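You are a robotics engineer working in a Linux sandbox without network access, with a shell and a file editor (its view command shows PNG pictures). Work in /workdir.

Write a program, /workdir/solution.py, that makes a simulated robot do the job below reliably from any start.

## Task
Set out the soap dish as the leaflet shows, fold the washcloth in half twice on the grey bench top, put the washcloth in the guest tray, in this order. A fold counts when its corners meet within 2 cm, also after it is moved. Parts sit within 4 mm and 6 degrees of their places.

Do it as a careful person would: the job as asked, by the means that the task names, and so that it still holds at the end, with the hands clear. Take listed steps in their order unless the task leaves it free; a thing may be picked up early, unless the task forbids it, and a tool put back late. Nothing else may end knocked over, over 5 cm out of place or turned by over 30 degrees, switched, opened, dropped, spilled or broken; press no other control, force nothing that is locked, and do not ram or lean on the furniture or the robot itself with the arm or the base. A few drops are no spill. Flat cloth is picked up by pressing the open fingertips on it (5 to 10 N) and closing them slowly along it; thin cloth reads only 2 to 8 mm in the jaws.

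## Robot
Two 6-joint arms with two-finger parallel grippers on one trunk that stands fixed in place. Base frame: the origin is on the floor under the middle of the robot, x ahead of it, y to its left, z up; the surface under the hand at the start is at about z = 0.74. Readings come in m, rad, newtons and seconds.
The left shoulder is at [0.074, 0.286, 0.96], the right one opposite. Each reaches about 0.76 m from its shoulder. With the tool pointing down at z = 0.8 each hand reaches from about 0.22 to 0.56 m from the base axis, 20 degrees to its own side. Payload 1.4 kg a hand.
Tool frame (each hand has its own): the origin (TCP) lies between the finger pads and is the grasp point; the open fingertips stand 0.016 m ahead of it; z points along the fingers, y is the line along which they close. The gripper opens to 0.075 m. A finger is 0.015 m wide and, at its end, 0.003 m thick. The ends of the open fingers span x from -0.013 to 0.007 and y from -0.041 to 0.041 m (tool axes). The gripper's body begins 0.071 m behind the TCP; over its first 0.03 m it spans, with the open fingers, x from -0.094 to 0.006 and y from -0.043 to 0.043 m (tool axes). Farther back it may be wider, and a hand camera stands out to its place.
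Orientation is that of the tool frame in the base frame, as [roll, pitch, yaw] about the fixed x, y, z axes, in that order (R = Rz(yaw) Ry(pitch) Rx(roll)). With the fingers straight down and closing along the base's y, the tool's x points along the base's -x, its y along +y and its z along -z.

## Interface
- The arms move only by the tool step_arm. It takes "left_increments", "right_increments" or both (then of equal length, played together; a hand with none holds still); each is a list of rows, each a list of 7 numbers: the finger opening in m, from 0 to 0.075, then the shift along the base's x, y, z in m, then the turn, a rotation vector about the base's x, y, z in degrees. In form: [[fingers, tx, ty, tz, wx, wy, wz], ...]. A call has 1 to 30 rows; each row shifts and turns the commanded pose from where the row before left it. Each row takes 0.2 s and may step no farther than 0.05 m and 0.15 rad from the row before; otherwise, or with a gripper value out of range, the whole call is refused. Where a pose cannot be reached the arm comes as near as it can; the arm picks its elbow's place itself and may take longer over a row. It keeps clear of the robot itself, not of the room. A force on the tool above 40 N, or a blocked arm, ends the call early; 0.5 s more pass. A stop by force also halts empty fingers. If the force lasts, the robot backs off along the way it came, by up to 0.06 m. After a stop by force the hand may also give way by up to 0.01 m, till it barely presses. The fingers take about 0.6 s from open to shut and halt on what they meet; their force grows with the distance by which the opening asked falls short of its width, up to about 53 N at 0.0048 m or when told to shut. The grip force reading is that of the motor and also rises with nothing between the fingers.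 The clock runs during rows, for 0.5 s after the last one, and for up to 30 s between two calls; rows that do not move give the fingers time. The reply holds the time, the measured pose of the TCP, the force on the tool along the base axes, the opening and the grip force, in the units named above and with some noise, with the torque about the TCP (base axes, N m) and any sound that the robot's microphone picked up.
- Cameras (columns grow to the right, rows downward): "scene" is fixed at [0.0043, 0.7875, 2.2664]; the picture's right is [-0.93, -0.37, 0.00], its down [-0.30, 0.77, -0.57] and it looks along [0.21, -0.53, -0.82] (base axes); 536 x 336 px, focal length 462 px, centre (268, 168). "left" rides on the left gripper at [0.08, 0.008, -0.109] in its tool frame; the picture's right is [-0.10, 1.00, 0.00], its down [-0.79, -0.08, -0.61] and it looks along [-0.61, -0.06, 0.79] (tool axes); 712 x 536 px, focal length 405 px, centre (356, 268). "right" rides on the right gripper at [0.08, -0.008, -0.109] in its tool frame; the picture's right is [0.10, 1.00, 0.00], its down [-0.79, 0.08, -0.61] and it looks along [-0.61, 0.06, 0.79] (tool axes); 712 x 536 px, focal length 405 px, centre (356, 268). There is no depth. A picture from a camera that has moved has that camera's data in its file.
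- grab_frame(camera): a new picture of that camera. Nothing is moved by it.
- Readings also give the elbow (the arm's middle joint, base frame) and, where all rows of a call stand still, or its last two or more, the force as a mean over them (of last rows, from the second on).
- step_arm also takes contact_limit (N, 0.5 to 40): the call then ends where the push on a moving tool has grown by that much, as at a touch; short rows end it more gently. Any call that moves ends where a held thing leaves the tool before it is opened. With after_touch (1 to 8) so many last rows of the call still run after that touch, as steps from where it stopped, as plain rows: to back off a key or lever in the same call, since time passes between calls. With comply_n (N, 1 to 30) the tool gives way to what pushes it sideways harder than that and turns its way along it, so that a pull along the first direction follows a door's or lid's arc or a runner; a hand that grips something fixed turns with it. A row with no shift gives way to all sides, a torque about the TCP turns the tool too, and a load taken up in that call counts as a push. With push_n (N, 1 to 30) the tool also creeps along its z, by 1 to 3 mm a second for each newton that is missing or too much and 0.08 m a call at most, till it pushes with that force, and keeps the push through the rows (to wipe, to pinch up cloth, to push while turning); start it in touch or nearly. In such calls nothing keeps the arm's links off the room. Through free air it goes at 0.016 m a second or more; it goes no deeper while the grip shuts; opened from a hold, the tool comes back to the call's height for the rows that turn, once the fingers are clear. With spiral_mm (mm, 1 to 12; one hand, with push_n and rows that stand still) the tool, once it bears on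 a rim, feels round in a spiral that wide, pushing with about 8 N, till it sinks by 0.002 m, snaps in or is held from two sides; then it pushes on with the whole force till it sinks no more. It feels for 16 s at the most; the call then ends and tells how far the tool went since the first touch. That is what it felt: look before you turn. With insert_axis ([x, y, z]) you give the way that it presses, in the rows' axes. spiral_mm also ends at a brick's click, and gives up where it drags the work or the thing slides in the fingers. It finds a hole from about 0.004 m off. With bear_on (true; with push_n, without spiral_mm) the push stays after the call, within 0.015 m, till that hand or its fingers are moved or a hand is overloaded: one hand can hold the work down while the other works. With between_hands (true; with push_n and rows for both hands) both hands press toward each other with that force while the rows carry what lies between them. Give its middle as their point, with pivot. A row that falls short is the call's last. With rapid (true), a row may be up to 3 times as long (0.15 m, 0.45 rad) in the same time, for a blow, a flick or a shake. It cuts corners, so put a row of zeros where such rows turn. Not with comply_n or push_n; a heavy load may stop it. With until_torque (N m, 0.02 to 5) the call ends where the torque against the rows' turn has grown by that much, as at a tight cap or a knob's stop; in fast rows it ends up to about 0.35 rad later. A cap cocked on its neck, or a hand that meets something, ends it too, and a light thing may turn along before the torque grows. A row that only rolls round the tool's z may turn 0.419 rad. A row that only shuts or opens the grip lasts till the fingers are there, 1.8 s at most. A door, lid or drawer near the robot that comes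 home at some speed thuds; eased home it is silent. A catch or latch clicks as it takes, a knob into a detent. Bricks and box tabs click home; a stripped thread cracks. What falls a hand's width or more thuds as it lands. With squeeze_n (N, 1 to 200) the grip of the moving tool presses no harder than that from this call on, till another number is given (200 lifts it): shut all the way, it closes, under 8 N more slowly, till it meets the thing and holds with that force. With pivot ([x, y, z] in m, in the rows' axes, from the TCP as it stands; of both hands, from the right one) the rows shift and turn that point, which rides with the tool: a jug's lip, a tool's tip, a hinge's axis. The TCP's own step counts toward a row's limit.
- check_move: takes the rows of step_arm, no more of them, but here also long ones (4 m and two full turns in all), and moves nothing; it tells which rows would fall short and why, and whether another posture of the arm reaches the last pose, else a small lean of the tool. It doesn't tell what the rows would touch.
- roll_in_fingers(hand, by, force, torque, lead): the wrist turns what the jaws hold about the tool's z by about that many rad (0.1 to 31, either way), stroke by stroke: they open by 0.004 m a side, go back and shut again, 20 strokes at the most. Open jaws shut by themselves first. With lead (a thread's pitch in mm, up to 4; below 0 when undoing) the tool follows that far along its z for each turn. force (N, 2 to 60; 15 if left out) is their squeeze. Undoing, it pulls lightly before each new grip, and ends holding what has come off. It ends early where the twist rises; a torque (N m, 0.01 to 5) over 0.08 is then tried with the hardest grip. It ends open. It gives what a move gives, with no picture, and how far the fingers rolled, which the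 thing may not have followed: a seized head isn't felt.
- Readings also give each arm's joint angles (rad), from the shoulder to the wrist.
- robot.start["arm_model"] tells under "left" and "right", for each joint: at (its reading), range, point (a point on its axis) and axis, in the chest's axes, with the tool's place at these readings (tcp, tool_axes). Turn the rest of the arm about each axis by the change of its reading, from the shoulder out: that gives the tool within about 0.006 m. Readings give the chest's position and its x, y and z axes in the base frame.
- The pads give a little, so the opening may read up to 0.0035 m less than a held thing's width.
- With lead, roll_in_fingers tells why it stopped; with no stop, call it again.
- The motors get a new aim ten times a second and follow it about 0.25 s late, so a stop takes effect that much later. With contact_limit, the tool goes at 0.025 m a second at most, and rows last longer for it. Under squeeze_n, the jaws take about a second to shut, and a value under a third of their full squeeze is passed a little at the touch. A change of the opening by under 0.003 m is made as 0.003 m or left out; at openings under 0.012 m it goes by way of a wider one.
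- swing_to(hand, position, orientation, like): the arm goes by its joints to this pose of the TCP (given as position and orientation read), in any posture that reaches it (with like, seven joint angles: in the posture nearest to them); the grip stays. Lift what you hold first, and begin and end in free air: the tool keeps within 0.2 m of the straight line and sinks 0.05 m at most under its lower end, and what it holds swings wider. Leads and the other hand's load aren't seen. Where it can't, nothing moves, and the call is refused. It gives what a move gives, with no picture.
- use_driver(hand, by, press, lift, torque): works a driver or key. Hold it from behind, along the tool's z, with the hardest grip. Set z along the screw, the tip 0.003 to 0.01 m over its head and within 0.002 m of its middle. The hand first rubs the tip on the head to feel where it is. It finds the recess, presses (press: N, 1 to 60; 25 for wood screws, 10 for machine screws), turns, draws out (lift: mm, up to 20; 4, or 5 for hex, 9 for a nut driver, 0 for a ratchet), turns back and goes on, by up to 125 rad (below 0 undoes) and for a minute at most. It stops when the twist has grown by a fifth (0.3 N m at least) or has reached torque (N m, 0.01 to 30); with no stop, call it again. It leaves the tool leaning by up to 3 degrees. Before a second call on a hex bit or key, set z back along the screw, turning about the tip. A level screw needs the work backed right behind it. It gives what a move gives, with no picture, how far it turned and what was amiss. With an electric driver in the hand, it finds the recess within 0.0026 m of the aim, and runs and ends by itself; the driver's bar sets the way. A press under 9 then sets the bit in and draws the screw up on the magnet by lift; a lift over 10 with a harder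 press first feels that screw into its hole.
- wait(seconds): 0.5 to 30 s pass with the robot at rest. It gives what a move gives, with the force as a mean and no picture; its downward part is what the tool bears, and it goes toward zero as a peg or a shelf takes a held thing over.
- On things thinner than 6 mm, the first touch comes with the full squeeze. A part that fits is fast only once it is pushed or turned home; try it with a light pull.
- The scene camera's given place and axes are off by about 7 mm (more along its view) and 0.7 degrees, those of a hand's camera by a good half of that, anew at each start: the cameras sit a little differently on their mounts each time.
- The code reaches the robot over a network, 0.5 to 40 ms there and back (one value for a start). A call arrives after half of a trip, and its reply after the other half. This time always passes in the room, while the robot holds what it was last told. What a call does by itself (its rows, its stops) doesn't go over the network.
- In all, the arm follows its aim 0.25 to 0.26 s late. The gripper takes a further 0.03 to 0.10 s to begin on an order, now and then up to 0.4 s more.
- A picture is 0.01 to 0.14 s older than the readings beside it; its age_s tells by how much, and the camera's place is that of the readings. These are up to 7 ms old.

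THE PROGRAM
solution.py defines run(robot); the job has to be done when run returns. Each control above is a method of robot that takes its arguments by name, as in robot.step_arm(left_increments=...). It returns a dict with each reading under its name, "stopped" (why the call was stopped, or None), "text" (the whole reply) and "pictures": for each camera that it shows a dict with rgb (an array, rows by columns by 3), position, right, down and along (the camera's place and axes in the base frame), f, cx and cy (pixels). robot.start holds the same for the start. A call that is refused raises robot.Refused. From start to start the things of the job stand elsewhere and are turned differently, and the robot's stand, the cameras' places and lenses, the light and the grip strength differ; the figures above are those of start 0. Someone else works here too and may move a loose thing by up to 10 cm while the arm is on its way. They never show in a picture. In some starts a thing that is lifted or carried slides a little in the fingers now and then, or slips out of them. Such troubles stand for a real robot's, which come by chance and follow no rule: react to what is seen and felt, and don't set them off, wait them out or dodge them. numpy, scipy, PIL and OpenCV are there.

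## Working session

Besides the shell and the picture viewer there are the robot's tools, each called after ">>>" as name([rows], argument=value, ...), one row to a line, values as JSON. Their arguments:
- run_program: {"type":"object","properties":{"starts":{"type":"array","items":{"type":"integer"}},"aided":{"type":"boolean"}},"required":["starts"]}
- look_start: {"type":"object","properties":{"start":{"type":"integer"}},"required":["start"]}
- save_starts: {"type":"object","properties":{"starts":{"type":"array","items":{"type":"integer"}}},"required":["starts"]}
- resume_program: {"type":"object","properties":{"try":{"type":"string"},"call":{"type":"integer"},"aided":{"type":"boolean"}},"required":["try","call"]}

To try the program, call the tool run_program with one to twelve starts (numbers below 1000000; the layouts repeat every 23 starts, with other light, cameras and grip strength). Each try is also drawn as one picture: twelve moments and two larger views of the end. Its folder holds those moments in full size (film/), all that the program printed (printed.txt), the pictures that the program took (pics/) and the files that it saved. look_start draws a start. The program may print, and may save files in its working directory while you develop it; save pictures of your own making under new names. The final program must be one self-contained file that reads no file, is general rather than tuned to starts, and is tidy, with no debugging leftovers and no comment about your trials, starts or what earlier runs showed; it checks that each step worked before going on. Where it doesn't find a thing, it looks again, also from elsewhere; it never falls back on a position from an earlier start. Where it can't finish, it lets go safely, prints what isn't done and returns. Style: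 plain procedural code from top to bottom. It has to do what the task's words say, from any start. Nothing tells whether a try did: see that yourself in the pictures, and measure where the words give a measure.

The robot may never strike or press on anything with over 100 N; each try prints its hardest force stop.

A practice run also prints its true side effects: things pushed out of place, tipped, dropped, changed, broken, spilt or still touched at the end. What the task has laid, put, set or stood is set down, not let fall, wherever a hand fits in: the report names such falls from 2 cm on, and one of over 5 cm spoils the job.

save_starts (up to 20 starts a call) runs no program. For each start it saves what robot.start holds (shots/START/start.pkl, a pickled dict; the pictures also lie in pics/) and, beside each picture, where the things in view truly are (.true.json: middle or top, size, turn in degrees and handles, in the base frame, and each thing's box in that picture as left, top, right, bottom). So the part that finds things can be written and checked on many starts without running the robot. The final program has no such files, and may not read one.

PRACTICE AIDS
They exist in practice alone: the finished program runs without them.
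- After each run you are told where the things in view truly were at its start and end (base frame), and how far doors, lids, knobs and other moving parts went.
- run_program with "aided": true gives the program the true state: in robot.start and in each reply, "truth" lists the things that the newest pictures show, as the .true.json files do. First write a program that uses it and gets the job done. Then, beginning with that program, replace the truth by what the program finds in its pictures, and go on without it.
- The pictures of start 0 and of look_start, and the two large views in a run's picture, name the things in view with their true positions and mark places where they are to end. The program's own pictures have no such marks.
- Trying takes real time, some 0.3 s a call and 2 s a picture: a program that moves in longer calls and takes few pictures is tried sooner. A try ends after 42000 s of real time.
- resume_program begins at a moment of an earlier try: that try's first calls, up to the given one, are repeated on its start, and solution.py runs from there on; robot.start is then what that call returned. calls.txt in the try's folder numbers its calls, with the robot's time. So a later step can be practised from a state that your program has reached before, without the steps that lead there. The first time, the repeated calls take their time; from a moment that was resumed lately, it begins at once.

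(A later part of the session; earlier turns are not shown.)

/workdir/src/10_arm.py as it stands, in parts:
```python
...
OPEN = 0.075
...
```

```bash
cd /workdir; sed -n 280,340p src/50_cloth.py; cat src/60_job.py; cat dev/hooks.py dev/e13.py
```

```text
def pinch_corner(hand, corner, way):
    """Goes over a corner, chooses the pinch anew from what shows there, and lifts the corner a little.
    Gives the hand's heading for laying it down, or None."""
    grip = corner_grip(hand, corner, way)
    for _ in range(3):
        outline = hover_over(hand, grip[1], 0.03)
        near = [(point["cost"] + (np.linalg.norm(point["place"] - corner["place"]) / 0.012) ** 2, point)
                for point in (grip_points(outline) if outline else [])]
        cost, corner = min(near, key=lambda entry: entry[0], default=(np.inf, None))
        grip = cost < 18 and corner_grip(hand, corner, way)
        dbg("corner", hand, cost, corner, grip and (ps(grip[1]), grip[2] / DEG))
        if not grip:
            break
        pinch({hand: grip[1]})
        glide([{hand: raised(grip[1], 0.025)}], 0.01)
        if holds_cloth([hand]):
            return grip[2]
    return None


def trail_out(hand):
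    """Lays down cloth that hangs from one hand, drawn out aslant so that its corners show."""
    side = 1 if hand == "left" else -1
    way = heading(side * 140 * DEG)
    park(OTHER[hand])
    drape({hand: (work_place(SIDE / 2) + 0.17 * way, tool_axes(-side * 50 * DEG, 10 * DEG))}, way,
          [(0.34, 0.37), (0.31, 0.3), (0.12, 0.09), (0.0, 0.012)])


def spread(corners, way):
    """Lifts the cloth by two corners, stretches their edge and draws it down flat onto the bench.
    Gives the two places where these corners then lie."""
    places, middle = [corners[hand]["place"] for hand in HANDS], work_place(SIDE / 2)
    park("right")
    yaws = {"left": pinch_corner("left", corners["left"], way)}
    if not yaws["left"]:
        return places
    edge = places[0] - places[1]
    aside = min(np.linalg.norm(edge) + 0.03, 0.25) * heading(np.clip(np.arctan2(edge[1], edge[0]), 70 * DEG, 110 * DEG))
    glide([{"left": (places[1] + aside + 0.025 * UP, tool_axes(-80 * DEG, 25 * DEG))}], 0.012)
    dbg("aside", cloth_log("aside"))
    yaws["right"] = pinch_corner("right", corners["right"], way)
    if not yaws["right"]:
        release(["left"])
        return places

    def parted(half, x=0.38, z=BENCH_Z + 0.3):
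        lean = np.interp(half, (0.05, 0.11), (30, 16)) * DEG
        return {hand: (np.array([x, middle[1] + side * half, z]), tool_axes(yaws[hand], lean)) for hand, side in zip(HANDS, (1, -1))}

    half = min(np.linalg.norm(hand_pose("left")[0] - hand_pose("right")[0]) / 2, 0.106)
    glide([{hand: raised(hand_pose(hand), 0.08) for hand in HANDS}, parted(half)])
    while half < 0.165 and holds_cloth(HANDS) and (hand_pose("left")[0] - hand_pose("right")[0])[1] / 2 > half - 0.003:
        half += 0.006
        glide([parted(half)])
        dbg("stretch", half, (hand_pose("left")[0] - hand_pose("right")[0]) / 2)
    if not holds_cloth(HANDS):
        trail_out(max(HANDS, key=lambda hand: ARM[hand]["width"]))
        return places


# ------------------------------------------------------------------ the job

def see_to_cloth():
    """Folds the cloth and lays it in the tray; if it gets there untidy, takes it out and begins anew.
    Tells what is left undone, or None."""
    for last in (False, False, True):
        box = fold_twice()
        if not box:
            return "the washcloth isn't folded, nor in the tray"
        outline = put_in_tray(box)
        checkpoint("stowed")
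        if outline and overhang(outline) < 0.006 and lies_folded(box_of(outline), 2, 1.3):
            return None
        if outline and not last:
            shake_out(outline)
    return "the washcloth doesn't lie neatly folded in the tray"


def do_job():
    """Takes the steps in their order. Tells what is left undone, or None."""
    if not survey():
        return "the tray or a part of the soap dish wasn't found, so nothing is set out or folded"
    checkpoint("survey")
    for name in PARTS:
        if not set_out(name):
            return f"the {name} isn't in its place, and the washcloth isn't folded, nor in the tray"
        checkpoint(name)
    checkpoint("parts")
    return see_to_cloth()


def clear_hands():
    """Sets down whatever a hand still holds, and takes both hands away."""
    for hand in HANDS:
        if ARM[hand]["grip"] == 0 and ARM[hand]["width"] > 0.002:
            position, axes = hand_pose(hand)
            move({hand: (np.r_[position[:2], BENCH_Z + 0.008], axes)}, 0.01, touching=True, contact_limit=10)
            let_go(hand)
    for hand in HANDS:
        park(hand)


def run(robot):
    set_up(robot)
    try:
        undone = do_job()
    except robot.Refused as refusal:
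        undone = f"the job was broken off, because a call was refused ({refusal})"
    clear_hands()
    print(f"Not done: {undone}." if undone else "The soap dish is set out, and the folded washcloth lies in the tray.")
# ---------------- dev hooks (never in the final file)
import pickle, os, time, json, traceback
np.set_printoptions(precision=4, suppress=True, linewidth=220)
_LOG = open('dbg.txt', 'w')
_FLOG = open('force.txt', 'w')
_T0 = time.process_time()
def dbg(*a):
    n = ROBOT['link'].n if ROBOT else 0
    print(f'[{n}]', *[(f'{x:.4f}' if isinstance(x, (float, np.floating)) else x) for x in a], file=_LOG, flush=True)
def ps(p): return f'({p[0][0]:.4f} {p[0][1]:.4f} {p[0][2]:.4f} | {yaw_of(p[1])/DEG:.1f})'
class Proxy:
    def __init__(s, robot, n=0):
        s.r = robot; s.start = robot.start; s.Refused = robot.Refused; s.n = n; s.truth = {}; s.note(robot.start)
    def note(s, r):
        for t in r.get('truth') or []:
            s.truth[t['name'] + ('' if 'centre' in t else ' top')] = t
    def __getattr__(s, name):
        f = getattr(s.r, name)
        def g(**k):
            r = f(**k); s.n += 1; s.note(r)
            if name != 'grab_frame' and 'left_contact_force' in r:
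                print(s.n, round(r['time_s'], 1), *[(h[0], np.round(r[h + '_contact_force']).tolist(), np.round(np.array(r[h + '_joint angles'])[JOINTS], 2).tolist(), r[h + '_grip_width']) for h in HANDS if h + '_increments' in k], file=_FLOG, flush=True)
            if r.get('stopped') or 'out of reach' in r.get('text', ''):
                dbg('STOP', r.get('stopped'), [l[:300] for l in r['text'].split('\n') if not l.startswith(('left_', 'right_', 'chest', 'time_s', 'stopped'))])
            for line in r.get('text', '').split('\n'):
                if 'heard' in line.lower() or 'sound' in line.lower() or 'thud' in line.lower(): dbg('SOUND', line[:200])
            return r
        return g
_NAMES = {'tray': 'guest tray', 'dish': 'soap dish', 'rest': 'slatted soap rest', 'soap': 'soap bar'}
def true_pose(n):
    t = ROBOT['link'].truth.get(_NAMES[n])
    return t and flat_pose(*t['centre'][:2], t['foot_top_z'][0], t['yaw'] * DEG)
def true_lie(n):
    p, t = true_pose(n), true_pose('tray')
    if not p or not t: return ''
    tr = ROBOT['link'].truth[_NAMES[n]]; o = compose(inverse(seat_of(n, t)), p)
    return f"TRUE {(o[0] * 1000).round(1)} yaw {wrap(yaw_of(o[1]), np.pi) / DEG:.1f} tilt {tr['tilt']}"
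def true_cloth():
    t = ROBOT['link'].truth.get('washcloth')
    return t and np.array(t['own_corners'])
_VIEWS = []
_look = look
def look(camera):
    v = _look(camera); L = ROBOT['link']
    _VIEWS.append({'n': L.n, 'camera': camera, 'q': v.get('q'), 'width': v.get('width'), 'f': v['f'], 'centre': v['centre'], 'pose': v['pose'],
                   'truth': dict(L.truth), 'error': {h: ARM[h]['error'] for h in HANDS}, 'mount': {h: ARM[h]['camera'] for h in HANDS},
                   'qs': {h: ARM[h]['q'] for h in HANDS}, 'widths': {h: ARM[h]['width'] for h in HANDS},
                   'things': dict(THINGS), 'bench': dict(BENCH)})
    v['n'] = L.n
    pickle.dump((ARM, _VIEWS), open('views.pkl', 'wb'))
    return v
def checkpoint(name):
    L = ROBOT['link']
    set_grip('left', ARM['left']['grip'], 1)
    pickle.dump((ARM, THINGS, MARKS, SIGHTS, BENCH, L.n, L.truth), open(f'state_{name}.pkl', 'wb'))
    dbg('CHECKPOINT', name, 'call', L.n, 'cpu', time.process_time() - _T0)
def restore(robot, path):
    a, t, m, s, b, n, truth = pickle.load(open(path, 'rb'))
    ARM.update(a); THINGS.update(t); MARKS.update(m); SIGHTS.extend(s); BENCH.update(b)
    ROBOT['link'] = Proxy(robot, n); ROBOT['link'].truth = truth | ROBOT['link'].truth
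    for h in HANDS: ARM[h]['range'][2, 0] = 0.55; ARM[h].setdefault('bias', np.zeros(6))
    take_reading(robot.start)
def resume_state(robot, pattern):
    import glob
    best = None
    for path in glob.glob('/workdir/runs/' + pattern):
        a = pickle.load(open(path, 'rb'))[0]; ARM.update(a)
        d = sum(np.linalg.norm(chain(h, a[h]['q'])[0][0] - np.array(robot.start[h + '_position'])) for h in HANDS)
        if best is None or d < best[0]: best = d, path
    restore(robot, best[1]); dbg('restored', best)
    return int(best[1].split('_start')[1].split('/')[0])
def start_number(): return int(os.getcwd().split('_start')[-1])
def cloth_log(tag, cam='scene'):
    t = ROBOT['link'].truth.get('washcloth')
    if not t: return ''
    look(cam); t = ROBOT['link'].truth.get('washcloth')
    c = np.array(t['own_corners']); c[:, 2] -= BENCH_Z
    d = lambda i, j: int(round(np.linalg.norm(c[i] - c[j]) * 1000))
    dbg('CLOTH', tag, (c * 1000).round().astype(int).tolist(), 'd03', d(0, 3), 'd12', d(1, 2), 'd01', d(0, 1), 'd23', d(2, 3), 'd02', d(0, 2), 'd13', d(1, 3), 'open', t['lies_open'], 'top', round(t['top_z'] - BENCH_Z, 3),
        'w', [ARM[h]['width'] for h in HANDS], 't', ROBOT['reply']['time_s'])
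    return ''
def pinch_log(poses):
    out = ''
    for h, p in poses.items():
        n = hand_pose(h); d = n[0] - p[0]; close = unit(p[1][:, 1] * [1, 1, 0])
        out += f"{h[0]}: along {d @ close * 1000:.1f} across {d @ np.cross(close, UP) * 1000:.1f} z {d[2] * 1000:.1f} tilt {(np.arcsin(n[1][2, 1]) - np.arcsin(p[1][2, 1])) / DEG:.2f} yaw {turn_of(n[1] @ p[1].T)[2] / DEG:.1f} w {ARM[h]['width'] * 1000:.1f} | "
    return out
def bx(b): return b and f"{ps(b['pose'])} size {(b['size']*1000).round()} stray {b['stray']*1000:.0f} gaps {(b['gaps']*1000).round()} corners {(b['corners'][:, :2]*1000).round().astype(int).tolist()}"
_run = globals().get('run')
def run(robot):
    _run(Proxy(robot))
def layer_log(tag, inwards):
    if not ROBOT['link'].truth.get('washcloth'): return ''
    look('scene'); c = true_cloth()
    if 'ORDER' not in TRY or tag in ('turned', 'before'): TRY['ORDER'] = np.argsort(c[:, 2])
    c = c[TRY['ORDER']]; d = (c - c.mean(0)) * 1000; far, lat = d @ inwards, d @ np.cross(UP, inwards)
    xy = max(np.linalg.norm((a - b)[:2]) for a in d for b in d)
    dbg('LAYERS', tag, 'far', far.round().astype(int).tolist(), 'lat', lat.round().astype(int).tolist(), 'z', ((c[:, 2] - BENCH_Z) * 1000).round().astype(int).tolist(), 'xy', round(xy),
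        'top', round((ROBOT['link'].truth['washcloth']['top_z'] - BENCH_Z) * 1000), 'w', ARM['right']['width'], {k: v for k, v in TRY.items() if k in ('side', 'take', 'end', 'mid', 'inside', 'release')})
    TRY['XY'] = xy
    return ''
import random
_WALL = time.time(); CAP = 125 * 60
class TimeUp(Exception): pass
_getattr = Proxy.__getattr__
def _capped(s, name):
    if time.time() - _WALL > CAP: raise TimeUp()
    return _getattr(s, name)
Proxy.__getattr__ = _capped
CYCLE = [0]; LINE = []
_checkpoint = checkpoint
def checkpoint(name):
    _checkpoint(f'{name}{CYCLE[0] or ""}'); dbg('WALL', round((time.time() - _WALL) / 60), 'sim', ROBOT['reply']['time_s'])
    c = true_cloth()
    if c is None: return
    d = lambda i, j: np.linalg.norm((c[i] - c[j])[:2]) * 1000
    if name == 'flat': LINE.append(f"F{min(d(i, i - 1) for i in range(4)):.0f}")
    if name == 'half': LINE.append(f"H{min(max(d(0, 3), d(1, 2)), max(d(0, 1), d(2, 3))):.0f}")
    if name in ('quarter', 'stowed'): LINE.append(f"{name[0].upper()}{max(d(i, j) for i in range(4) for j in range(i)):.0f}")
_spread = spread
def spread(*a): LINE.append('s'); return _spread(*a)
def parts_report():
    t = true_pose('tray'); out = ''
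    for n in PARTS:
        p = ROBOT['link'].truth.get(_NAMES[n])
        if p and t:
            o = compose(inverse(seat_of(n, t)), true_pose(n)); out += f"{n[0]}{(o[0]*1000).round().astype(int).tolist()}{round(wrap(yaw_of(o[1]), np.pi) / DEG)}/{p['tilt']} ".replace(', ', ',')
    return out
STARTS = [46, 47, 48, 50, 52, 55, 58, 59, 61, 63, 65, 68]
TAKES = {1: [(45, 0.0, 0.06), (55, 0.008, 0.05), (62, 0.008, 0.05), (45, 0.008, 0.06)],
         2: [(50, 0.012, 0.06), (58, 0.018, 0.055), (66, 0.018, 0.05), (50, 0.024, 0.06), (58, 0.01, 0.055)]}
def cycles():
    k = STARTS.index(start_number()); r = random.Random(start_number())
    while True:
        TRY.update(over=(0.008, 0.013)[k % 2], side=1 if k % 3 == 2 else 2); LINE.append(f"| S{TRY['side']}")
        box = fold_twice()
        if not box: return LINE.append('gave up')
        box = box | {"pose": compose(box["pose"], flat_pose(0, 0, 0, -np.pi / 2 * (TRY["side"] - 1)))}
        for n in range(30):
            takes = TAKES[TRY['side']]
            TRY.update(take=takes[(k // 3 + k % 3 * 2 + n) % len(takes)], release=r.choice((0.025, 0.04)))
            box = turn_to_hand(box) or box
            if take_folded(box):
                well, way = way_in()
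                for end in r.sample((10, 25, 40), 2):
                    TRY.update(end=end, mid=r.choice((25, 45)), inside=r.random() < 0.33)
                    lay_folded(well, way); LINE.append(f"t{TRY['XY']:.0f}")
                    if n == 0: look('right')
                    lift_folded(-way, end)
                place = work_place(SIDE / 2) + 0.045 * Y; way = -heading(bearing("right", place) + 10 * DEG)
                TRY.update(end=r.choice((10, 25, 40)), mid=35, inside='bench'); TRY['inside'] = 0
                lay_folded(place, way); release(['right'], TRY['release']); layer_log('released', -way); LINE.append(f"b{TRY['XY']:.0f}")
                box = box | {'pose': (place, yaw_matrix(yaw_of(box['pose'][1])))}
            else: LINE.append('miss')
            seen = box_in(close_view('right', box), box, 0.012)
            if not seen:
                outline = find_cloth(2); seen = outline and box_of(outline, yaw_of(box['pose'][1]))
            box = seen; layer_log('seen', box['pose'][1][:, 0] if box else X)
            if not box or TRY['XY'] > 45 or not lies_folded(box, 2, 2.2): break
        CYCLE[0] += 1
def run(robot):
    set_up(Proxy(robot))
    try:
        assert survey()
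        checkpoint('survey')
        for name in PARTS:
            try: LINE.append(f'{name} {set_out(name)} {ROBOT["link"].n}')
            except TimeUp: raise
            except Exception:
                dbg(traceback.format_exc()); LINE.append(name + ' EXC')
                for h in HANDS: let_go(h)
            checkpoint(name)
        LINE.append(parts_report()); checkpoint('parts')
        cycles(); clear_hands()
    except TimeUp: LINE.append('time up')
    except Exception: dbg(traceback.format_exc()); LINE.append('EXC')
    dbg('SUMMARY', *LINE); print(*LINE)
```

```bash
cd /workdir; cat src/10_arm.py
```

```text
"""Sets out the soap dish, folds the washcloth in half twice and lays it in the guest tray.

The arms' readings are some degrees off, so both arms are first calibrated on pictures of the
tray. Every thing is then measured again from close by before it is taken or set down, and each
step is checked in a new picture. Lengths are in m, angles in rad, places in the base frame.
"""
from itertools import permutations, product

import cv2
import numpy as np
from scipy import ndimage
from scipy.optimize import least_squares
from scipy.spatial.transform import Rotation

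HANDS = ("left", "right")
OTHER = {"left": "right", "right": "left"}
BENCH_Z = 0.74
UP = np.array([0.0, 0.0, 1.0])
DEG = np.pi / 180

ROBOT = {}    # the link to the robot and its last reply
ARM = {}      # by hand: model, calibration and state of the command
THINGS = {}   # by name: where the thing was last measured
MARKS = {}    # by name: the things that haven't been moved since, as landmarks
SIGHTS = []   # measurements of landmarks, for the calibration
BENCH = {}    # the bench top's front and left edges
ASKEW = {}    # by name: how a seated part lies off its place, in the tray's axes


# ------------------------------------------------------------------ geometry

def turn(vector):
    return cv2.Rodrigues(np.asarray(vector, float))[0]


def turn_of(matrix):
    return Rotation.from_matrix(matrix).as_rotvec()


def yaw_matrix(yaw):
    return turn([0, 0, yaw])


def yaw_of(matrix):
    return np.arctan2(matrix[1, 0], matrix[0, 0])


def wrap(angle, period=2 * np.pi):
    return (angle + period / 2) % period - period / 2


def unit(vector):
    return vector / (np.linalg.norm(vector, axis=-1, keepdims=True) + 1e-12)


def heading(yaw):
    return np.array([np.cos(yaw), np.sin(yaw), 0.0])


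def compose(a, b):
    """Poses are pairs of a position and a rotation matrix."""
    return a[0] + a[1] @ b[0], a[1] @ b[1]


def inverse(a):
    return -a[1].T @ a[0], a[1].T


def flat_pose(x, y, z, yaw):
    return np.array([x, y, z], float), yaw_matrix(yaw)


def apart(a, b, lever=0.06):
    """The distance of two poses, with their turn counted at this lever."""
    return np.linalg.norm(np.r_[a[0] - b[0], lever * turn_of(a[1] @ b[1].T)])


def raised(pose, height):
    return pose[0] + height * UP, pose[1]


def tipped(pose, way, tilt):
    """The fingertips' pose with the fingers tipped so that they point along way."""
    return pose[0], turn(np.cross(way, UP) * tilt) @ pose[1]


# ------------------------------------------------------------------ the arms

JOINTS = [0, 1, 3, 4, 5, 6]
UPRIGHT = np.array([0, 0, 1, 1, 1, 0]) * np.pi / 2
DOWN = np.diag([-1.0, 1.0, -1.0])
TIP = np.array([-0.001, 0.0, 0.016])   # between the fingertips, in the tool frame
OPEN = 0.075
FRICTION = np.array([0.0055, 0.021, 0.016, 0.010, 0.009, 0.010])   # how far a joint trails
STIFFNESS = np.array([80.0, 80.0, 80.0, 10.0, 10.0, 10.0])         # of the joints, in N m/rad

# Spread of an arm's errors: joint zeros, shift and tilt of its base, shift and turn of its hand, sag.
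ERROR_SPREAD = np.r_[np.array([1, 1.5, 1.5, 3, 3, 3]) * DEG, [0.008] * 3, [0.6 * DEG] * 2,
                     [0.003] * 3, [1.5 * DEG] * 3, [0.02] * 2]


def tool_axes(yaw, lean=0.0, side=0.0):
    """Fingers down and closing across the heading yaw; lean tips them towards that heading."""
    return yaw_matrix(yaw) @ turn([side, 0, 0]) @ turn([0, -lean, 0]) @ DOWN


def chain(hand, q):
    """The model's TCP pose at these joint angles, with a point and the axis of each joint."""
    arm = ARM[hand]
    pose, points, axes = (np.zeros(3), np.eye(3)), [], []
    for point, axis, angle in zip(arm["point"], arm["axis"], q - arm["at"]):
        points.append(pose[0] + pose[1] @ point)
        axes.append(pose[1] @ axis)
        step = turn(axis * angle)
        pose = compose(pose, (point - step @ point, step))
    return compose(pose, arm["tcp"]), np.array(points), np.array(axes)


def model_joints(hand, positions, axes):
    """Joint angles that give these TCP poses in the model; a stretched arm where too far."""
    tcp, points, joint_axes = ARM[hand]["upright"]
    wrist = np.array([points[3, 0], points[3, 1], points[4, 2]])
    fore = points[3] - points[2]
    upper, lower = np.linalg.norm(points[2] - points[1]), np.linalg.norm(fore)
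    w = positions + axes @ (DOWN.T @ (wrist - tcp[0])) - np.r_[points[0, :2], points[1, 2]]
    swing = np.arctan2(w[:, 1], w[:, 0])
    local = Rotation.from_rotvec(np.outer(-swing, UP)).as_matrix() @ axes @ DOWN.T
    pitch = np.arctan2(local[:, 0, 2], local[:, 2, 2])
    tilt = -np.arcsin(np.clip(local[:, 1, 2], -1, 1))
    roll = np.arctan2(local[:, 1, 0], local[:, 1, 1])
    drop = points[3, 2] - wrist[2]
    out = np.hypot(w[:, 0], w[:, 1]) - (points[1, 0] - points[0, 0]) + drop * np.sin(pitch)
    high = w[:, 2] + drop * np.cos(pitch)
    bend = np.arccos(np.clip((out ** 2 + high ** 2 - upper ** 2 - lower ** 2) / (2 * upper * lower), -1, 1))
    shoulder = np.arctan2(out, high) - np.arctan2(lower * np.sin(bend), upper + lower * np.cos(bend))
    elbow = bend - np.arctan2(fore[0], fore[2])
    return UPRIGHT + np.c_[swing * np.sign(joint_axes[0, 2]), shoulder, elbow, pitch - shoulder - elbow,
                           tilt * np.sign(joint_axes[4, 0]), roll * np.sign(joint_axes[5, 2])]


def sag_levers(q):
    """Rough level distance of the wrist from the shoulder and from the elbow."""
    fore = 0.25 * np.sin(q[..., 1] + q[..., 2] - 0.24)
    return np.stack([0.26 * np.sin(q[..., 1]) + fore - 0.35, fore - 0.2], -1)


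def error_frames(hand):
    error, shoulder = ARM[hand]["error"], ARM[hand]["upright"][1][1]
    tilt = turn([error[9], error[10], 0])
    return (shoulder - tilt @ shoulder + error[6:9], tilt), (TIP + error[11:14], turn(error[14:17]))


def tip_pose(hand, q, with_twists=False):
    """Calibrated pose of the fingertips; on request also its twist for each of the arm's errors."""
    error, levers = ARM[hand]["error"], sag_levers(q)
    base, mount = error_frames(hand)
    tcp, points, axes = chain(hand, q + error[:6] + np.r_[0, error[17:] * levers, 0, 0, 0])
    pose = compose(compose(base, tcp), mount)
    if not with_twists:
        return pose
    joints = np.c_[np.cross(axes, pose[0] - base[0] - points @ base[1].T), axes]
    level, none = np.eye(3)[:2], np.zeros((3, 3))
    return pose, np.r_[joints, np.c_[np.eye(3), none], np.c_[np.cross(level, pose[0] - points[1]), level],
                       np.c_[pose[1].T, none], np.c_[none, pose[1].T], joints[1:3] * levers[:, None]].T


def joints_for(hand, poses):
    """Joint readings that put the fingertips at these poses, and how much room the joints have left."""
    error = ARM[hand]["error"]
    base, mount = (inverse(frame) for frame in error_frames(hand))
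    positions, axes = np.array([p[0] for p in poses]), np.array([p[1] for p in poses])
    q = model_joints(hand, (positions + axes @ mount[0]) @ base[1].T + base[0], base[1] @ axes @ mount[1])
    q -= error[:6]
    q[:, 1:3] -= error[17:] * sag_levers(q)
    low, high = ARM[hand]["range"].T
    return np.clip(q, low, high), np.minimum(q - low, high - q).min(1)


def in_reach(hand, poses, room=0.03):
    return joints_for(hand, poses)[1].min() > room


def hand_pose(hand):
    return tip_pose(hand, ARM[hand]["q"])


def read_tcp(reply, hand):
    return (np.array(reply[hand + "_position"]),
            Rotation.from_euler("xyz", reply[hand + "_orientation"]).as_matrix())


def take_reading(reply):
    ROBOT["reply"] = reply
    for hand in HANDS:
        arm, (position, axes) = ARM[hand], read_tcp(reply, hand)
        q = model_joints(hand, position[None], axes[None])[0]
        arm.update(lead=arm["lead"] + arm.get("q", q) - q, q=q, width=reply[hand + "_grip_width"])


def camera_pose(picture):
    axes = np.array([picture["right"], picture["down"], picture["along"]], float).T
    return np.array(picture["position"], float), Rotation.from_matrix(axes).as_matrix()


def set_up(robot):
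    ROBOT["link"] = robot
    for store in (THINGS, MARKS, SIGHTS, BENCH):
        store.clear()
    ASKEW.update({name: np.zeros(6) for name in PARTS})
    start = robot.start
    chest = np.array(start["chest position"])
    for hand in HANDS:
        model = start["arm_model"][hand]
        limits = np.array(model["range"])[JOINTS] + np.outer(FRICTION + 0.012, [1, -1])
        limits[2, 0] = 0.55   # the elbow stays a little bent
        tips = compose(read_tcp(start, hand), (TIP, np.eye(3)))
        ARM[hand] = {
            "at": np.array(model["at"])[JOINTS], "range": limits,
            "point": np.array(model["point"])[JOINTS] + chest, "axis": unit(np.array(model["axis"])[JOINTS]),
            "tcp": (np.array(model["tcp"]) + chest, Rotation.from_matrix(np.array(model["tool_axes"]).T).as_matrix()),
            "camera": compose(inverse(tips), camera_pose(start["pictures"][hand])),
            "error": np.zeros(len(ERROR_SPREAD)), "grip": OPEN}
        forget_lead(hand)
        ARM[hand]["upright"] = chain(hand, UPRIGHT)
    take_reading(start)


# ------------------------------------------------------------------ moving

def forget_lead(hand):
    """After a stop the command stands about at the reading, until the joints show how they trail it."""
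    ARM[hand].update(lead=np.zeros(6), bias=np.zeros(6), unsure=np.ones(6, bool))


def send(rows, **options):
    """Plays rows for one or both hands and tells whether they ran in full."""
    count = len(next(iter(rows.values())))
    for first in range(0, count, 30):
        lists = {hand + "_increments": np.asarray(part[first:first + 30], float).tolist()
                 for hand, part in rows.items()}
        reply = ROBOT["link"].step_arm(**lists, **options)
        take_reading(reply)
        if reply["stopped"] or "out of reach" in reply["text"]:
            for hand in rows:
                forget_lead(hand)
            return False
    return True


def still_rows(openings):
    return [[opening, 0, 0, 0, 0, 0, 0] for opening in openings]


def rows_along(hand, commands):
    """Rows that take the hand's command through these joint angles."""
    arm = ARM[hand]
    poses = [chain(hand, q)[0] for q in [arm["q"] + arm["lead"], *commands]]
    return np.array([np.r_[arm["grip"], b[0] - a[0], turn_of(b[1] @ a[1].T) / DEG] for a, b in zip(poses, poses[1:])])


def send_commands(commands, rest=1, **options):
    rows = {hand: rows_along(hand, path) for hand, path in commands.items()}
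    sizes = np.max([np.maximum(np.linalg.norm(r[:, 1:4], axis=1) / 0.049, np.linalg.norm(r[:, 4:], axis=1) / 8.4)
                    for r in rows.values()], axis=0)
    pieces = sizes.astype(int) + 1
    for hand, part in rows.items():
        part[:, 1:] /= pieces[:, None]
        rows[hand] = list(np.repeat(part, pieces, axis=0)) + still_rows([ARM[hand]["grip"]] * rest)
    if not send(rows, **options):
        return False
    for hand, path in commands.items():
        ARM[hand]["lead"] = path[-1] - ARM[hand]["q"]
    return True


def follow(paths, touching=False, push=0.0, rest=1, **options):
    """Takes the joints along these paths. Each command leads its joint by what friction holds back,
    and by as much more as presses the fingertips down with the force push."""
    commands, ways, biases, before = {}, {}, {}, {hand: ARM[hand]["q"] for hand in paths}
    for hand, path in paths.items():
        aim, lead, way = ARM[hand]["q"], ARM[hand]["lead"] - ARM[hand]["bias"], np.zeros(6)
        biases[hand] = -push * tip_pose(hand, path[-1], True)[1][2, :6] / STIFFNESS
        commands[hand] = []
        for q in path:
            moves = abs(q - aim) > 0.0015
            way = np.where(moves, np.sign(q - aim), way)
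            pull = np.clip(way * lead, 0.85 * FRICTION, 2.5 * FRICTION) if len(path) == 1 else FRICTION
            lead = np.where(moves, way * pull, lead)
            aim = np.where(moves, q, aim)
            commands[hand].append(aim + lead + biases[hand])
        ways[hand] = way
    if not send_commands(commands, rest, **options):
        return False
    for hand in paths:
        arm = ARM[hand]
        arm["bias"] = biases[hand]
        if not touching and not push:
            gone = abs(arm["q"] - before[hand]) * (ways[hand] != 0)
            trust = (gone > 0.004) * np.where(arm["unsure"], 1.0, np.where(gone > 0.1, 0.6, 0.2))
            arm["lead"] += trust * (ways[hand] * FRICTION - arm["lead"])
            arm["unsure"] &= trust == 0
    return True


def eased(count):
    """Fractions of a move that starts briskly and ends gently."""
    share = np.arange(1, count + 1) / count
    return np.sin(share * np.pi / 2) if count > 2 else share


def between(a, b, share):
    return a[0] + share * (b[0] - a[0]), turn(share * turn_of(b[1] @ a[1].T)) @ a[1]


def move(targets, step=0.025, within=None, **options):
    """Moves the fingertips in straight lines; with within, goes on until they are that near."""
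    starts = {hand: hand_pose(hand) for hand in targets}
    count = 1 + int(max(max(np.linalg.norm(pose[0] - starts[hand][0]) / step,
                            np.linalg.norm(turn_of(pose[1] @ starts[hand][1].T)) / 0.1)
                        for hand, pose in targets.items()))
    done = follow({hand: joints_for(hand, [between(starts[hand], pose, s) for s in eased(count)])[0]
                   for hand, pose in targets.items()}, **options)
    for hand, pose in targets.items() if within else ():
        settle(hand, pose, within)
    return done


def miss(hand, pose):
    return apart(hand_pose(hand), pose)


def nudge(hand, point, shift, yaw=0.0):
    """Shifts a point that rides with the hand by a little, and turns it. The wrist sticks least, so it does
    the work; the shoulder joins in only to change the height."""
    pose, twists = tip_pose(hand, ARM[hand]["q"], True)
    speeds = np.r_[twists[:3, :6] + np.cross(twists[3:, :6].T, point - pose[0]).T, twists[5:, :6]]
    aims, joints = ([0, 1, 2, 3], [1, 3, 4, 5]) if shift[2] else ([0, 1, 3], [3, 4, 5])
    q, (low, high) = ARM[hand]["q"].copy(), ARM[hand]["range"].T
    q[joints] += np.linalg.solve(speeds[np.ix_(aims, joints)], np.r_[shift, yaw][aims])
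    if (q < low - 0.005).any() or (q > high + 0.005).any():
        q = joints_for(hand, [(pose[0] + shift, yaw_matrix(yaw) @ pose[1])])[0][0]
    return follow({hand: [np.clip(q, low, high)]})


def settle(hand, pose, within):
    """Makes up for what the fingertips still miss of a pose near by, till they are about this near to it."""
    for slack in within * np.array([1, 1, 1, 1.3, 1.7, 2.5]):
        now = hand_pose(hand)
        shift, twist = pose[0] - now[0], turn_of(pose[1] @ now[1].T)
        if np.linalg.norm(shift) > 0.016 or np.linalg.norm(twist[:2]) > 25 * slack:
            follow({hand: joints_for(hand, [pose])[0]})
        elif np.linalg.norm([*shift, 0.04 * twist[2]]) > slack:
            nudge(hand, now[0], shift * [1, 1, abs(shift[2]) > 0.7 * slack], twist[2])
        else:
            break


def press(hands, force):
    """Lowers the fingertips onto what is just beneath them, and presses with this force."""
    for _ in range(5):
        before = {hand: hand_pose(hand) for hand in hands}
        follow({hand: joints_for(hand, [raised(before[hand], -0.001)])[0] for hand in hands}, push=force, rest=0)
        if all(before[hand][0][2] - hand_pose(hand)[0][2] < 0.0015 for hand in hands):
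            break


def travel(hand, pose, height=0.0):
    """Goes to a pose by the joints; on the way the fingertips keep above height and both ends."""
    for _ in range(3):
        now, width = hand_pose(hand), ARM[hand]["width"]
        far = np.linalg.norm((pose[0] - now[0])[:2]) > 0.03 or np.linalg.norm(turn_of(pose[1] @ now[1].T)) > 0.4
        floor = max(min(now[0][2], pose[0][2]), height if far else 0.0)
        stops = [ARM[hand]["q"]] + [lifted_joints(hand, end, floor) for end in (now, pose)]
        stops.append(joints_for(hand, [pose])[0][0])
        path = []
        for leg, (a, b) in enumerate(zip(stops, stops[1:])):
            size = np.max(abs(b - a) / [0.08, 0.08, 0.1, 0.12, 0.12, 0.13])
            for share in eased(int(size * 1.3) + 2) if size > 0.02 else ():
                q = a + share * (b - a)
                path.append(lifted_joints(hand, tip_pose(hand, q), floor) if leg == 1 else q)
        if not path or follow({hand: path}, rest=2):
            return True
        if ARM[hand]["grip"] == 0 and ARM[hand]["width"] < 0.7 * width:
            break   # what it held is gone
    return False


def lifted_joints(hand, pose, floor=0.0):
    """Joint angles for this pose, raised to floor if lower. The tool tips outwards to spare the arm,
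    and stays short of a place that is too far even so."""
    position = np.r_[pose[0][:2], max(pose[0][2], floor)]
    away, tips = unit((position - ARM[hand]["point"][0]) * [1, 1, 0]), np.arange(0, 1.2, 0.01)
    axes = Rotation.from_rotvec(np.outer(tips, np.cross(away, UP))).as_matrix() @ pose[1]
    for short in np.arange(0, 0.3, 0.01):
        q, room = joints_for(hand, [(position - short * away, tool) for tool in axes])
        stretched = q[:, 2] <= ARM[hand]["range"][2, 0]
        if not stretched.all():
            break
    return q[np.argmin(tips + 20 * np.maximum(-room, 0) + np.maximum(0.85 - q[:, 2], 0) + 100 * stretched)]


def set_grip(hand, opening, rows=4, **options):
    ARM[hand]["grip"] = opening
    return any(send({hand: still_rows([opening] * rows)}, **options) for _ in range(3))


def back_off(hand, height=0.05):
    move({hand: tip_pose(hand, lifted_joints(hand, raised(hand_pose(hand), height)))}, 0.012)


def park(hand):
    """Takes the arm out to its own side, clear of the other one."""
    yaw = (0.35 if hand == "left" else -0.35)
    pose = np.r_[ARM[hand]["point"][0][:2], 0.98] + 0.22 * heading(yaw), tool_axes(yaw, 5 * DEG)
    if np.linalg.norm(hand_pose(hand)[0] - pose[0]) > 0.04:
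        travel(hand, pose, 0.87)
```

```bash
cd /workdir; for s in 48 61 68; do echo "== $s"; grep -h "LAYERS" runs/032_start$s/dbg.txt | cut -c1-230 | sed "s/'//g; s/, /,/g" | head -22; done
```

```text
== 48
[541] LAYERS turned far [11,9,-8,-13] lat [1,1,-6,5] z [3,9,15,22] xy 24 top 34 w 0.0000 {side: 1,take: (45,0.0,0.06),release: 0.04}
[552] LAYERS before far [11,9,-7,-13] lat [1,1,-7,4] z [3,9,15,22] xy 24 top 34 w 0.0602 {side: 1,take: (45,0.0,0.06),release: 0.04}
[556] LAYERS gripped far [12,11,-7,-16] lat [1,1,-7,4] z [3,9,15,22] xy 28 top 39 w 0.0043 {side: 1,take: (45,0.0,0.06),release: 0.04}
[563] LAYERS seen far [12,10,-7,-15] lat [1,2,-7,4] z [3,9,15,22] xy 27 top 40 w 0.0000 {side: 1,take: (45,0.0,0.06),release: 0.04}
[575] LAYERS before far [12,10,-7,-15] lat [1,2,-7,4] z [3,9,15,22] xy 27 top 40 w 0.0498 {side: 1,take: (55,0.008,0.05),release: 0.025}
[579] LAYERS gripped far [13,12,-7,-18] lat [2,2,-7,3] z [3,9,15,22] xy 31 top 32 w 0.0056 {side: 1,take: (55,0.008,0.05),release: 0.025}
[583] LAYERS hanging far [-27,-14,15,26] lat [11,2,-14,1] z [41,45,81,97] xy 54 top 189 w 0.0049 {side: 1,take: (55,0.008,0.05),release: 0.025,end: 40,mid: 25,inside: False}
[585] LAYERS laid far [7,10,-2,-15] lat [-1,-7,-3,11] z [8,13,20,29] xy 30 top 39 w 0.0048 {side: 1,take: (55,0.008,0.05),release: 0.025,end: 40,mid: 25,inside: False}
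[588] LAYERS hanging far [-36,-27,31,32] lat [4,-3,-6,5] z [45,48,70,101] xy 68 top 190 w 0.0046 {side: 1,take: (55,0.008,0.05),release: 0.025,end: 25,mid: 45,inside: True}
[591] LAYERS laid far [-1,6,3,-8] lat [-4,-12,-1,16] z [8,12,20,28] xy 31 top 39 w 0.0042 {side: 1,take: (55,0.008,0.05),release: 0.025,end: 25,mid: 45,inside: True}
[595] LAYERS hanging far [-40,-24,33,32] lat [10,-5,-9,4] z [25,29,52,87] xy 75 top 172 w 0.0042 {side: 1,take: (55,0.008,0.05),release: 0.025,end: 40,mid: 35,inside: 0}
[597] LAYERS laid far [0,6,6,-11] lat [-3,-13,0,15] z [3,6,15,22] xy 33 top 34 w 0.0042 {side: 1,take: (55,0.008,0.05),release: 0.025,end: 40,mid: 35,inside: 0}
[600] LAYERS released far [-1,5,6,-10] lat [-3,-13,1,15] z [3,6,15,22] xy 32 top 38 w 0.0252 {side: 1,take: (55,0.008,0.05),release: 0.025,end: 40,mid: 35,inside: 0}
[604] LAYERS seen far [-1,6,6,-11] lat [-3,-13,1,14] z [3,6,15,22] xy 32 top 38 w 0.0000 {side: 1,take: (55,0.008,0.05),release: 0.025,end: 40,mid: 35,inside: 0}
[612] LAYERS before far [-1,6,6,-11] lat [-3,-13,1,14] z [3,6,15,22] xy 32 top 38 w 0.0497 {side: 1,take: (62,0.008,0.05),release: 0.025,end: 40,mid: 35,inside: 0}
[616] LAYERS gripped far [1,9,8,-17] lat [-3,-12,2,12] z [3,6,15,22] xy 35 top 33 w 0.0085 {side: 1,take: (62,0.008,0.05),release: 0.025,end: 40,mid: 35,inside: 0}
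[620] LAYERS hanging far [-38,-30,28,40] lat [13,-6,-9,2] z [60,59,66,99] xy 78 top 197 w 0.0082 {side: 1,take: (62,0.008,0.05),release: 0.025,end: 25,mid: 25,inside: False}
[622] LAYERS laid far [-2,4,10,-11] lat [-6,-13,4,15] z [8,12,19,27] xy 32 top 47 w 0.0083 {side: 1,take: (62,0.008,0.05),release: 0.025,end: 25,mid: 25,inside: False}
[625] LAYERS hanging far [-38,-22,26,34] lat [4,-12,0,8] z [56,56,59,95] xy 72 top 194 w 0.0082 {side: 1,take: (62,0.008,0.05),release: 0.025,end: 10,mid: 25,inside: False}
[627] LAYERS laid far [-4,2,10,-8] lat [-4,-15,4,16] z [8,11,19,28] xy 32 top 51 w 0.0083 {side: 1,take: (62,0.008,0.05),release: 0.025,end: 10,mid: 25,inside: False}
[631] LAYERS hanging far [-34,-24,30,29] lat [15,-8,-8,1] z [33,33,45,80] xy 67 top 173 w 0.0082 {side: 1,take: (62,0.008,0.05),release: 0.025,end: 10,mid: 35,inside: 0}
[634] LAYERS laid far [-7,-2,15,-7] lat [-5,-17,6,16] z [3,5,13,23] xy 34 top 47 w 0.0082 {side: 1,take: (62,0.008,0.05),release: 0.025,end: 10,mid: 35,inside: 0}
== 61
[500] LAYERS turned far [-1,2,1,-2] lat [-2,-1,-5,8] z [3,8,15,23] xy 13 top 32 w 0.0000 {side: 1,take: (62,0.008,0.05),release: 0.04}
[515] LAYERS before far [-1,2,1,-2] lat [-2,-1,-5,8] z [3,8,15,23] xy 13 top 32 w 0.0500 {side: 1,take: (62,0.008,0.05),release: 0.04}
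[519] LAYERS gripped far [0,1,1,-2] lat [-2,-1,-5,8] z [3,8,15,23] xy 13 top 40 w 0.0080 {side: 1,take: (62,0.008,0.05),release: 0.04}
[523] LAYERS hanging far [-17,-4,6,15] lat [-1,-5,-5,11] z [50,54,64,67] xy 34 top 195 w 0.0080 {side: 1,take: (62,0.008,0.05),release: 0.04,end: 10,mid: 45,inside: True}
[526] LAYERS laid far [-9,-1,0,9] lat [-3,-10,-8,21] z [8,12,20,27] xy 33 top 52 w 0.0080 {side: 1,take: (62,0.008,0.05),release: 0.04,end: 10,mid: 45,inside: True}
[530] LAYERS hanging far [-20,-13,8,25] lat [4,-2,-12,10] z [33,36,51,53] xy 45 top 185 w 0.0080 {side: 1,take: (62,0.008,0.05),release: 0.04,end: 40,mid: 25,inside: False}
[532] LAYERS laid far [-3,3,-3,3] lat [-1,-8,-6,16] z [8,13,21,28] xy 24 top 59 w 0.0080 {side: 1,take: (62,0.008,0.05),release: 0.04,end: 40,mid: 25,inside: False}
[537] LAYERS hanging far [-19,-14,6,27] lat [2,-1,-9,7] z [31,34,49,55] xy 46 top 184 w 0.0080 {side: 1,take: (62,0.008,0.05),release: 0.04,end: 25,mid: 35,inside: 0}
[539] LAYERS laid far [-10,3,1,5] lat [-6,-9,-4,19] z [3,6,15,22] xy 29 top 37 w 0.0080 {side: 1,take: (62,0.008,0.05),release: 0.04,end: 25,mid: 35,inside: 0}
[542] LAYERS released far [-10,3,2,5] lat [-6,-9,-3,18] z [3,6,15,22] xy 29 top 31 w 0.0396 {side: 1,take: (62,0.008,0.05),release: 0.04,end: 25,mid: 35,inside: 0}
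[546] LAYERS seen far [-10,3,1,6] lat [-6,-9,-3,18] z [3,6,15,22] xy 29 top 31 w 0.0000 {side: 1,take: (62,0.008,0.05),release: 0.04,end: 25,mid: 35,inside: 0}
[555] LAYERS before far [-10,3,1,6] lat [-5,-9,-3,18] z [3,6,15,22] xy 29 top 31 w 0.0596 {side: 1,take: (45,0.008,0.06),release: 0.025,end: 25,mid: 35,inside: 0}
[559] LAYERS gripped far [-11,3,1,7] lat [-6,-9,-4,18] z [3,6,15,22] xy 30 top 34 w 0.0080 {side: 1,take: (45,0.008,0.06),release: 0.025,end: 25,mid: 35,inside: 0}
[563] LAYERS hanging far [-23,-14,7,30] lat [1,0,-8,7] z [59,59,74,75] xy 54 top 207 w 0.0080 {side: 1,take: (45,0.008,0.06),release: 0.025,end: 25,mid: 45,inside: False}
[566] LAYERS laid far [-4,3,-3,4] lat [-5,-8,-4,17] z [8,14,21,28] xy 25 top 62 w 0.0076 {side: 1,take: (45,0.008,0.06),release: 0.025,end: 25,mid: 45,inside: False}
[569] LAYERS hanging far [-22,-15,9,29] lat [1,-1,-10,9] z [51,51,67,68] xy 51 top 200 w 0.0080 {side: 1,take: (45,0.008,0.06),release: 0.025,end: 40,mid: 45,inside: False}
[571] LAYERS laid far [-2,1,-4,5] lat [-4,-9,-4,18] z [8,13,21,28] xy 27 top 61 w 0.0076 {side: 1,take: (45,0.008,0.06),release: 0.025,end: 40,mid: 45,inside: False}
[575] LAYERS hanging far [-21,-14,4,31] lat [1,-1,-9,8] z [37,39,56,60] xy 52 top 184 w 0.0076 {side: 1,take: (45,0.008,0.06),release: 0.025,end: 40,mid: 35,inside: 0}
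[577] LAYERS laid far [-11,3,1,7] lat [-8,-11,-4,22] z [3,3,15,22] xy 34 top 35 w 0.0076 {side: 1,take: (45,0.008,0.06),release: 0.025,end: 40,mid: 35,inside: 0}
[580] LAYERS released far [-11,3,1,7] lat [-8,-10,-3,21] z [3,3,15,22] xy 34 top 31 w 0.0248 {side: 1,take: (45,0.008,0.06),release: 0.025,end: 40,mid: 35,inside: 0}
[584] LAYERS seen far [-11,3,1,7] lat [-8,-10,-3,21] z [3,3,15,22] xy 34 top 31 w 0.0000 {side: 1,take: (45,0.008,0.06),release: 0.025,end: 40,mid: 35,inside: 0}
[593] LAYERS before far [3,-11,1,7] lat [-10,-7,-3,21] z [3,3,15,22] xy 34 top 31 w 0.0596 {side: 1,take: (45,0.0,0.06),release: 0.025,end: 40,mid: 35,inside: 0}
== 68
[545] LAYERS turned far [-1,2,-3,2] lat [8,11,-16,-3] z [3,9,10,24] xy 28 top 33 w 0.0000 {side: 1,take: (45,0.008,0.06),release: 0.04}
[557] LAYERS before far [-1,1,-2,3] lat [8,11,-16,-3] z [3,9,10,24] xy 28 top 33 w 0.0605 {side: 1,take: (45,0.008,0.06),release: 0.04}
[561] LAYERS gripped far [0,1,-2,1] lat [7,10,-16,-1] z [3,9,12,25] xy 27 top 39 w 0.0085 {side: 1,take: (45,0.008,0.06),release: 0.04}
[565] LAYERS hanging far [-13,-3,-3,19] lat [9,6,-12,-3] z [46,67,81,81] xy 34 top 210 w 0.0083 {side: 1,take: (45,0.008,0.06),release: 0.04,end: 40,mid: 25,inside: False}
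[567] LAYERS laid far [4,-2,-3,1] lat [7,2,-13,5] z [8,14,21,31] xy 21 top 59 w 0.0085 {side: 1,take: (45,0.008,0.06),release: 0.04,end: 40,mid: 25,inside: False}
[571] LAYERS hanging far [-8,-4,-4,16] lat [7,2,-9,1] z [59,83,96,96] xy 25 top 221 w 0.0083 {side: 1,take: (45,0.008,0.06),release: 0.04,end: 10,mid: 45,inside: False}
[574] LAYERS laid far [4,-1,-3,1] lat [8,0,-12,4] z [8,14,21,31] xy 21 top 57 w 0.0083 {side: 1,take: (45,0.008,0.06),release: 0.04,end: 10,mid: 45,inside: False}
[579] LAYERS hanging far [-10,-4,0,15] lat [12,-2,-11,1] z [31,59,70,71] xy 27 top 187 w 0.0083 {side: 1,take: (45,0.008,0.06),release: 0.04,end: 40,mid: 35,inside: 0}
[581] LAYERS laid far [3,-7,0,4] lat [5,-7,-7,10] z [4,8,18,26] xy 20 top 41 w 0.0083 {side: 1,take: (45,0.008,0.06),release: 0.04,end: 40,mid: 35,inside: 0}
[584] LAYERS released far [2,-7,0,5] lat [6,-7,-8,9] z [4,8,18,26] xy 20 top 33 w 0.0401 {side: 1,take: (45,0.008,0.06),release: 0.04,end: 40,mid: 35,inside: 0}
[588] LAYERS seen far [3,-8,-1,6] lat [5,-6,-8,9] z [4,8,18,26] xy 20 top 33 w 0.0000 {side: 1,take: (45,0.008,0.06),release: 0.04,end: 40,mid: 35,inside: 0}
[599] LAYERS before far [3,-8,-1,6] lat [5,-6,-8,9] z [4,8,18,26] xy 20 top 33 w 0.0601 {side: 1,take: (45,0.0,0.06),release: 0.04,end: 40,mid: 35,inside: 0}
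[603] LAYERS gripped far [3,-7,0,5] lat [5,-6,-8,9] z [4,8,18,26] xy 20 top 39 w 0.0085 {side: 1,take: (45,0.0,0.06),release: 0.04,end: 40,mid: 35,inside: 0}
[607] LAYERS hanging far [-11,-8,-5,24] lat [6,2,-5,-4] z [49,73,83,87] xy 36 top 212 w 0.0083 {side: 1,take: (45,0.0,0.06),release: 0.04,end: 25,mid: 25,inside: False}
[609] LAYERS laid far [10,-7,-5,3] lat [7,-6,-9,8] z [10,14,23,31] xy 22 top 64 w 0.0083 {side: 1,take: (45,0.0,0.06),release: 0.04,end: 25,mid: 25,inside: False}
[612] LAYERS hanging far [-8,-11,-6,25] lat [6,2,-3,-4] z [54,79,88,93] xy 36 top 218 w 0.0083 {side: 1,take: (45,0.0,0.06),release: 0.04,end: 40,mid: 25,inside: True}
[615] LAYERS laid far [7,-14,0,7] lat [3,-11,-4,12] z [10,12,22,31] xy 31 top 59 w 0.0083 {side: 1,take: (45,0.0,0.06),release: 0.04,end: 40,mid: 25,inside: True}
[619] LAYERS hanging far [-8,-6,-2,17] lat [6,-2,-7,2] z [25,52,61,67] xy 25 top 180 w 0.0081 {side: 1,take: (45,0.0,0.06),release: 0.04,end: 40,mid: 35,inside: 0}
[621] LAYERS laid far [3,-4,-1,2] lat [5,-4,-7,7] z [5,9,18,26] xy 15 top 41 w 0.0081 {side: 1,take: (45,0.0,0.06),release: 0.04,end: 40,mid: 35,inside: 0}
[624] LAYERS released far [2,-4,-1,3] lat [5,-4,-7,7] z [4,9,18,26] xy 15 top 32 w 0.0401 {side: 1,take: (45,0.0,0.06),release: 0.04,end: 40,mid: 35,inside: 0}
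[628] LAYERS seen far [3,-5,-2,4] lat [5,-4,-7,6] z [4,9,18,26] xy 15 top 32 w 0.0000 {side: 1,take: (45,0.0,0.06),release: 0.04,end: 40,mid: 35,inside: 0}
[637] LAYERS before far [3,-5,-2,4] lat [5,-4,-7,6] z [4,9,18,26] xy 15 top 32 w 0.0495 {side: 1,take: (55,0.008,0.05),release: 0.04,end: 40,mid: 35,inside: 0}
```

```bash
cd /workdir
grep -n "CHECKPOINT\|under\|closed\|on bench" runs/032_start61/dbg.txt | cut -c1-150 | sed -n 1,22p; cat dev/pick.py; for s in 46 47 52 58 61 63 65; do grep -h "CHECKPOINT quarter \|WALL" runs/032_start$s/dbg.txt | grep -A1 "quarter" | tr '\n' ' '; echo; done
```

```text
40:[87] CHECKPOINT survey call 87 cpu 18.4168
53:[107] set on bench -0.0002
107:[160] CHECKPOINT dish call 160 cpu 21.8256
127:[200] set on bench 0.0005
171:[242] CHECKPOINT rest call 242 cpu 26.7065
184:[263] set on bench -0.0007
230:[313] CHECKPOINT soap call 313 cpu 29.5164
232:[314] CHECKPOINT parts call 314 cpu 29.5199
243:[343] closed l: along -0.5 across 0.9 z 5.7 tilt 0.02 yaw -0.4 w 7.2 | 
249:[354] closed r: along -2.0 across 0.9 z 6.4 tilt -0.23 yaw -0.5 w 3.2 | 
256:[366] closed r: along -1.0 across 0.3 z 6.4 tilt -0.24 yaw -0.2 w 4.8 | 
266:[400] CHECKPOINT flat call 400 cpu 33.1131
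273:[415] closed l: along -4.8 across -0.0 z 5.3 tilt -0.60 yaw -0.2 w 7.2 | r: along -1.7 across 2.4 z 5.0 tilt -0.40 yaw 0.3 w 4.0 | 
282:[446] CHECKPOINT half call 446 cpu 34.6846
298:[486] CHECKPOINT quarter call 486 cpu 35.8816
306:[515] on bench r: along 3.5 across -0.1 z 6.2 tilt 1.95 yaw 0.6 w 50.0 |  
307:[517] under r: along -1.7 across 1.5 z 1.0 tilt 0.31 yaw 0.0 w 50.4 |  
309:[520] closed r: along -1.3 across 0.4 z -4.6 tilt -1.19 yaw -0.3 w 8.0 |   
327:[555] on bench r: along -0.4 across -1.4 z 3.5 tilt -0.34 yaw 0.2 w 59.6 |  
328:[557] under r: along -19.8 across -0.3 z -2.1 tilt -4.06 yaw -0.5 w 60.0 |  
330:[560] closed r: along -7.1 across -1.9 z -9.0 tilt -2.45 yaw -0.4 w 8.0 |   
348:[593] on bench r: along -0.7 across 0.4 z 3.8 tilt 0.34 yaw 0.3 w 59.6 |  
from lib import *
# usage: pick.py cols scale run:n run:n ...   (n = call number, nearest at or before)
ims=[];lab=[]
for a in sys.argv[3:]:
    run,n=a.split(':'); d=f'/workdir/runs/{run}'
    vs=pickle.load(open(d+'/views.pkl','rb'))[1]
    files=[f for f in sorted(glob.glob(d+'/pics/*.png'),key=lambda f:int(os.path.basename(f).split('_')[0])) if not os.path.basename(f).startswith('000')]
    for m in n.split(','):
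        i=max(i for i,v in enumerate(vs) if v['n']<=int(m))
        ims.append(np.clip(cv2.imread(files[i])*1.2,0,255).astype(np.uint8));lab.append(f"{run} {vs[i]['n']} {vs[i]['camera']}")
mont(ims,int(sys.argv[1]),float(sys.argv[2]),lab,'/workdir/view/m.png')
[826] CHECKPOINT quarter call 826 cpu 51.1772 [826] WALL 72 sim 1176.4000 
[451] CHECKPOINT quarter call 451 cpu 33.2475 [451] WALL 49 sim 776.2000 
[534] CHECKPOINT quarter call 534 cpu 38.1295 [534] WALL 53 sim 869.7000 
[468] CHECKPOINT quarter call 468 cpu 34.6162 [468] WALL 50 sim 781.8000 
[486] CHECKPOINT quarter call 486 cpu 35.8816 [486] WALL 55 sim 870.9000 
[545] CHECKPOINT quarter call 545 cpu 36.4803 [545] WALL 53 sim 881.8000 
[479] CHECKPOINT quarter call 479 cpu 34.8657 [479] WALL 53 sim 818.6000 
```

```bash
cd /workdir/dev; python3 pick.py 3 0.6 032_start61:510,517,520 032_start47:484,487,480; grep -n "under\|closed r\|BOX 2" ../runs/032_start47/dbg.txt | cut -c1-200| sed -n 1,8p
```

```text
271:[353] closed r: along -1.1 across 0.1 z 4.9 tilt -0.09 yaw 0.3 w 5.3 | 
310:[450] BOX 2 (0.4005 0.0519 0.7400 | -7.0) size [149. 137.] stray 6 gaps [2. 8. 6. 5.] corners [[318, -4], [467, -28], [482, 114], [335, 126]] 0.2742 
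320:[477] under r: along -3.2 across 1.3 z 0.7 tilt 0.02 yaw -0.3 w 49.6 |  
323:[480] closed r: along -3.8 across 0.2 z -6.2 tilt -1.90 yaw -0.2 w 12.5 |   
342:[518] under r: along -9.7 across 8.8 z -0.1 tilt -2.17 yaw -1.2 w 60.2 |  
344:[521] closed r: along -3.0 across -0.4 z -7.5 tilt -1.84 yaw -0.2 w 8.8 |   
363:[559] under r: along -8.3 across 3.6 z -0.1 tilt -0.51 yaw -0.5 w 55.0 |  
365:[562] closed r: along -6.0 across -0.4 z -9.2 tilt -1.95 yaw -0.7 w 8.3 |   
```

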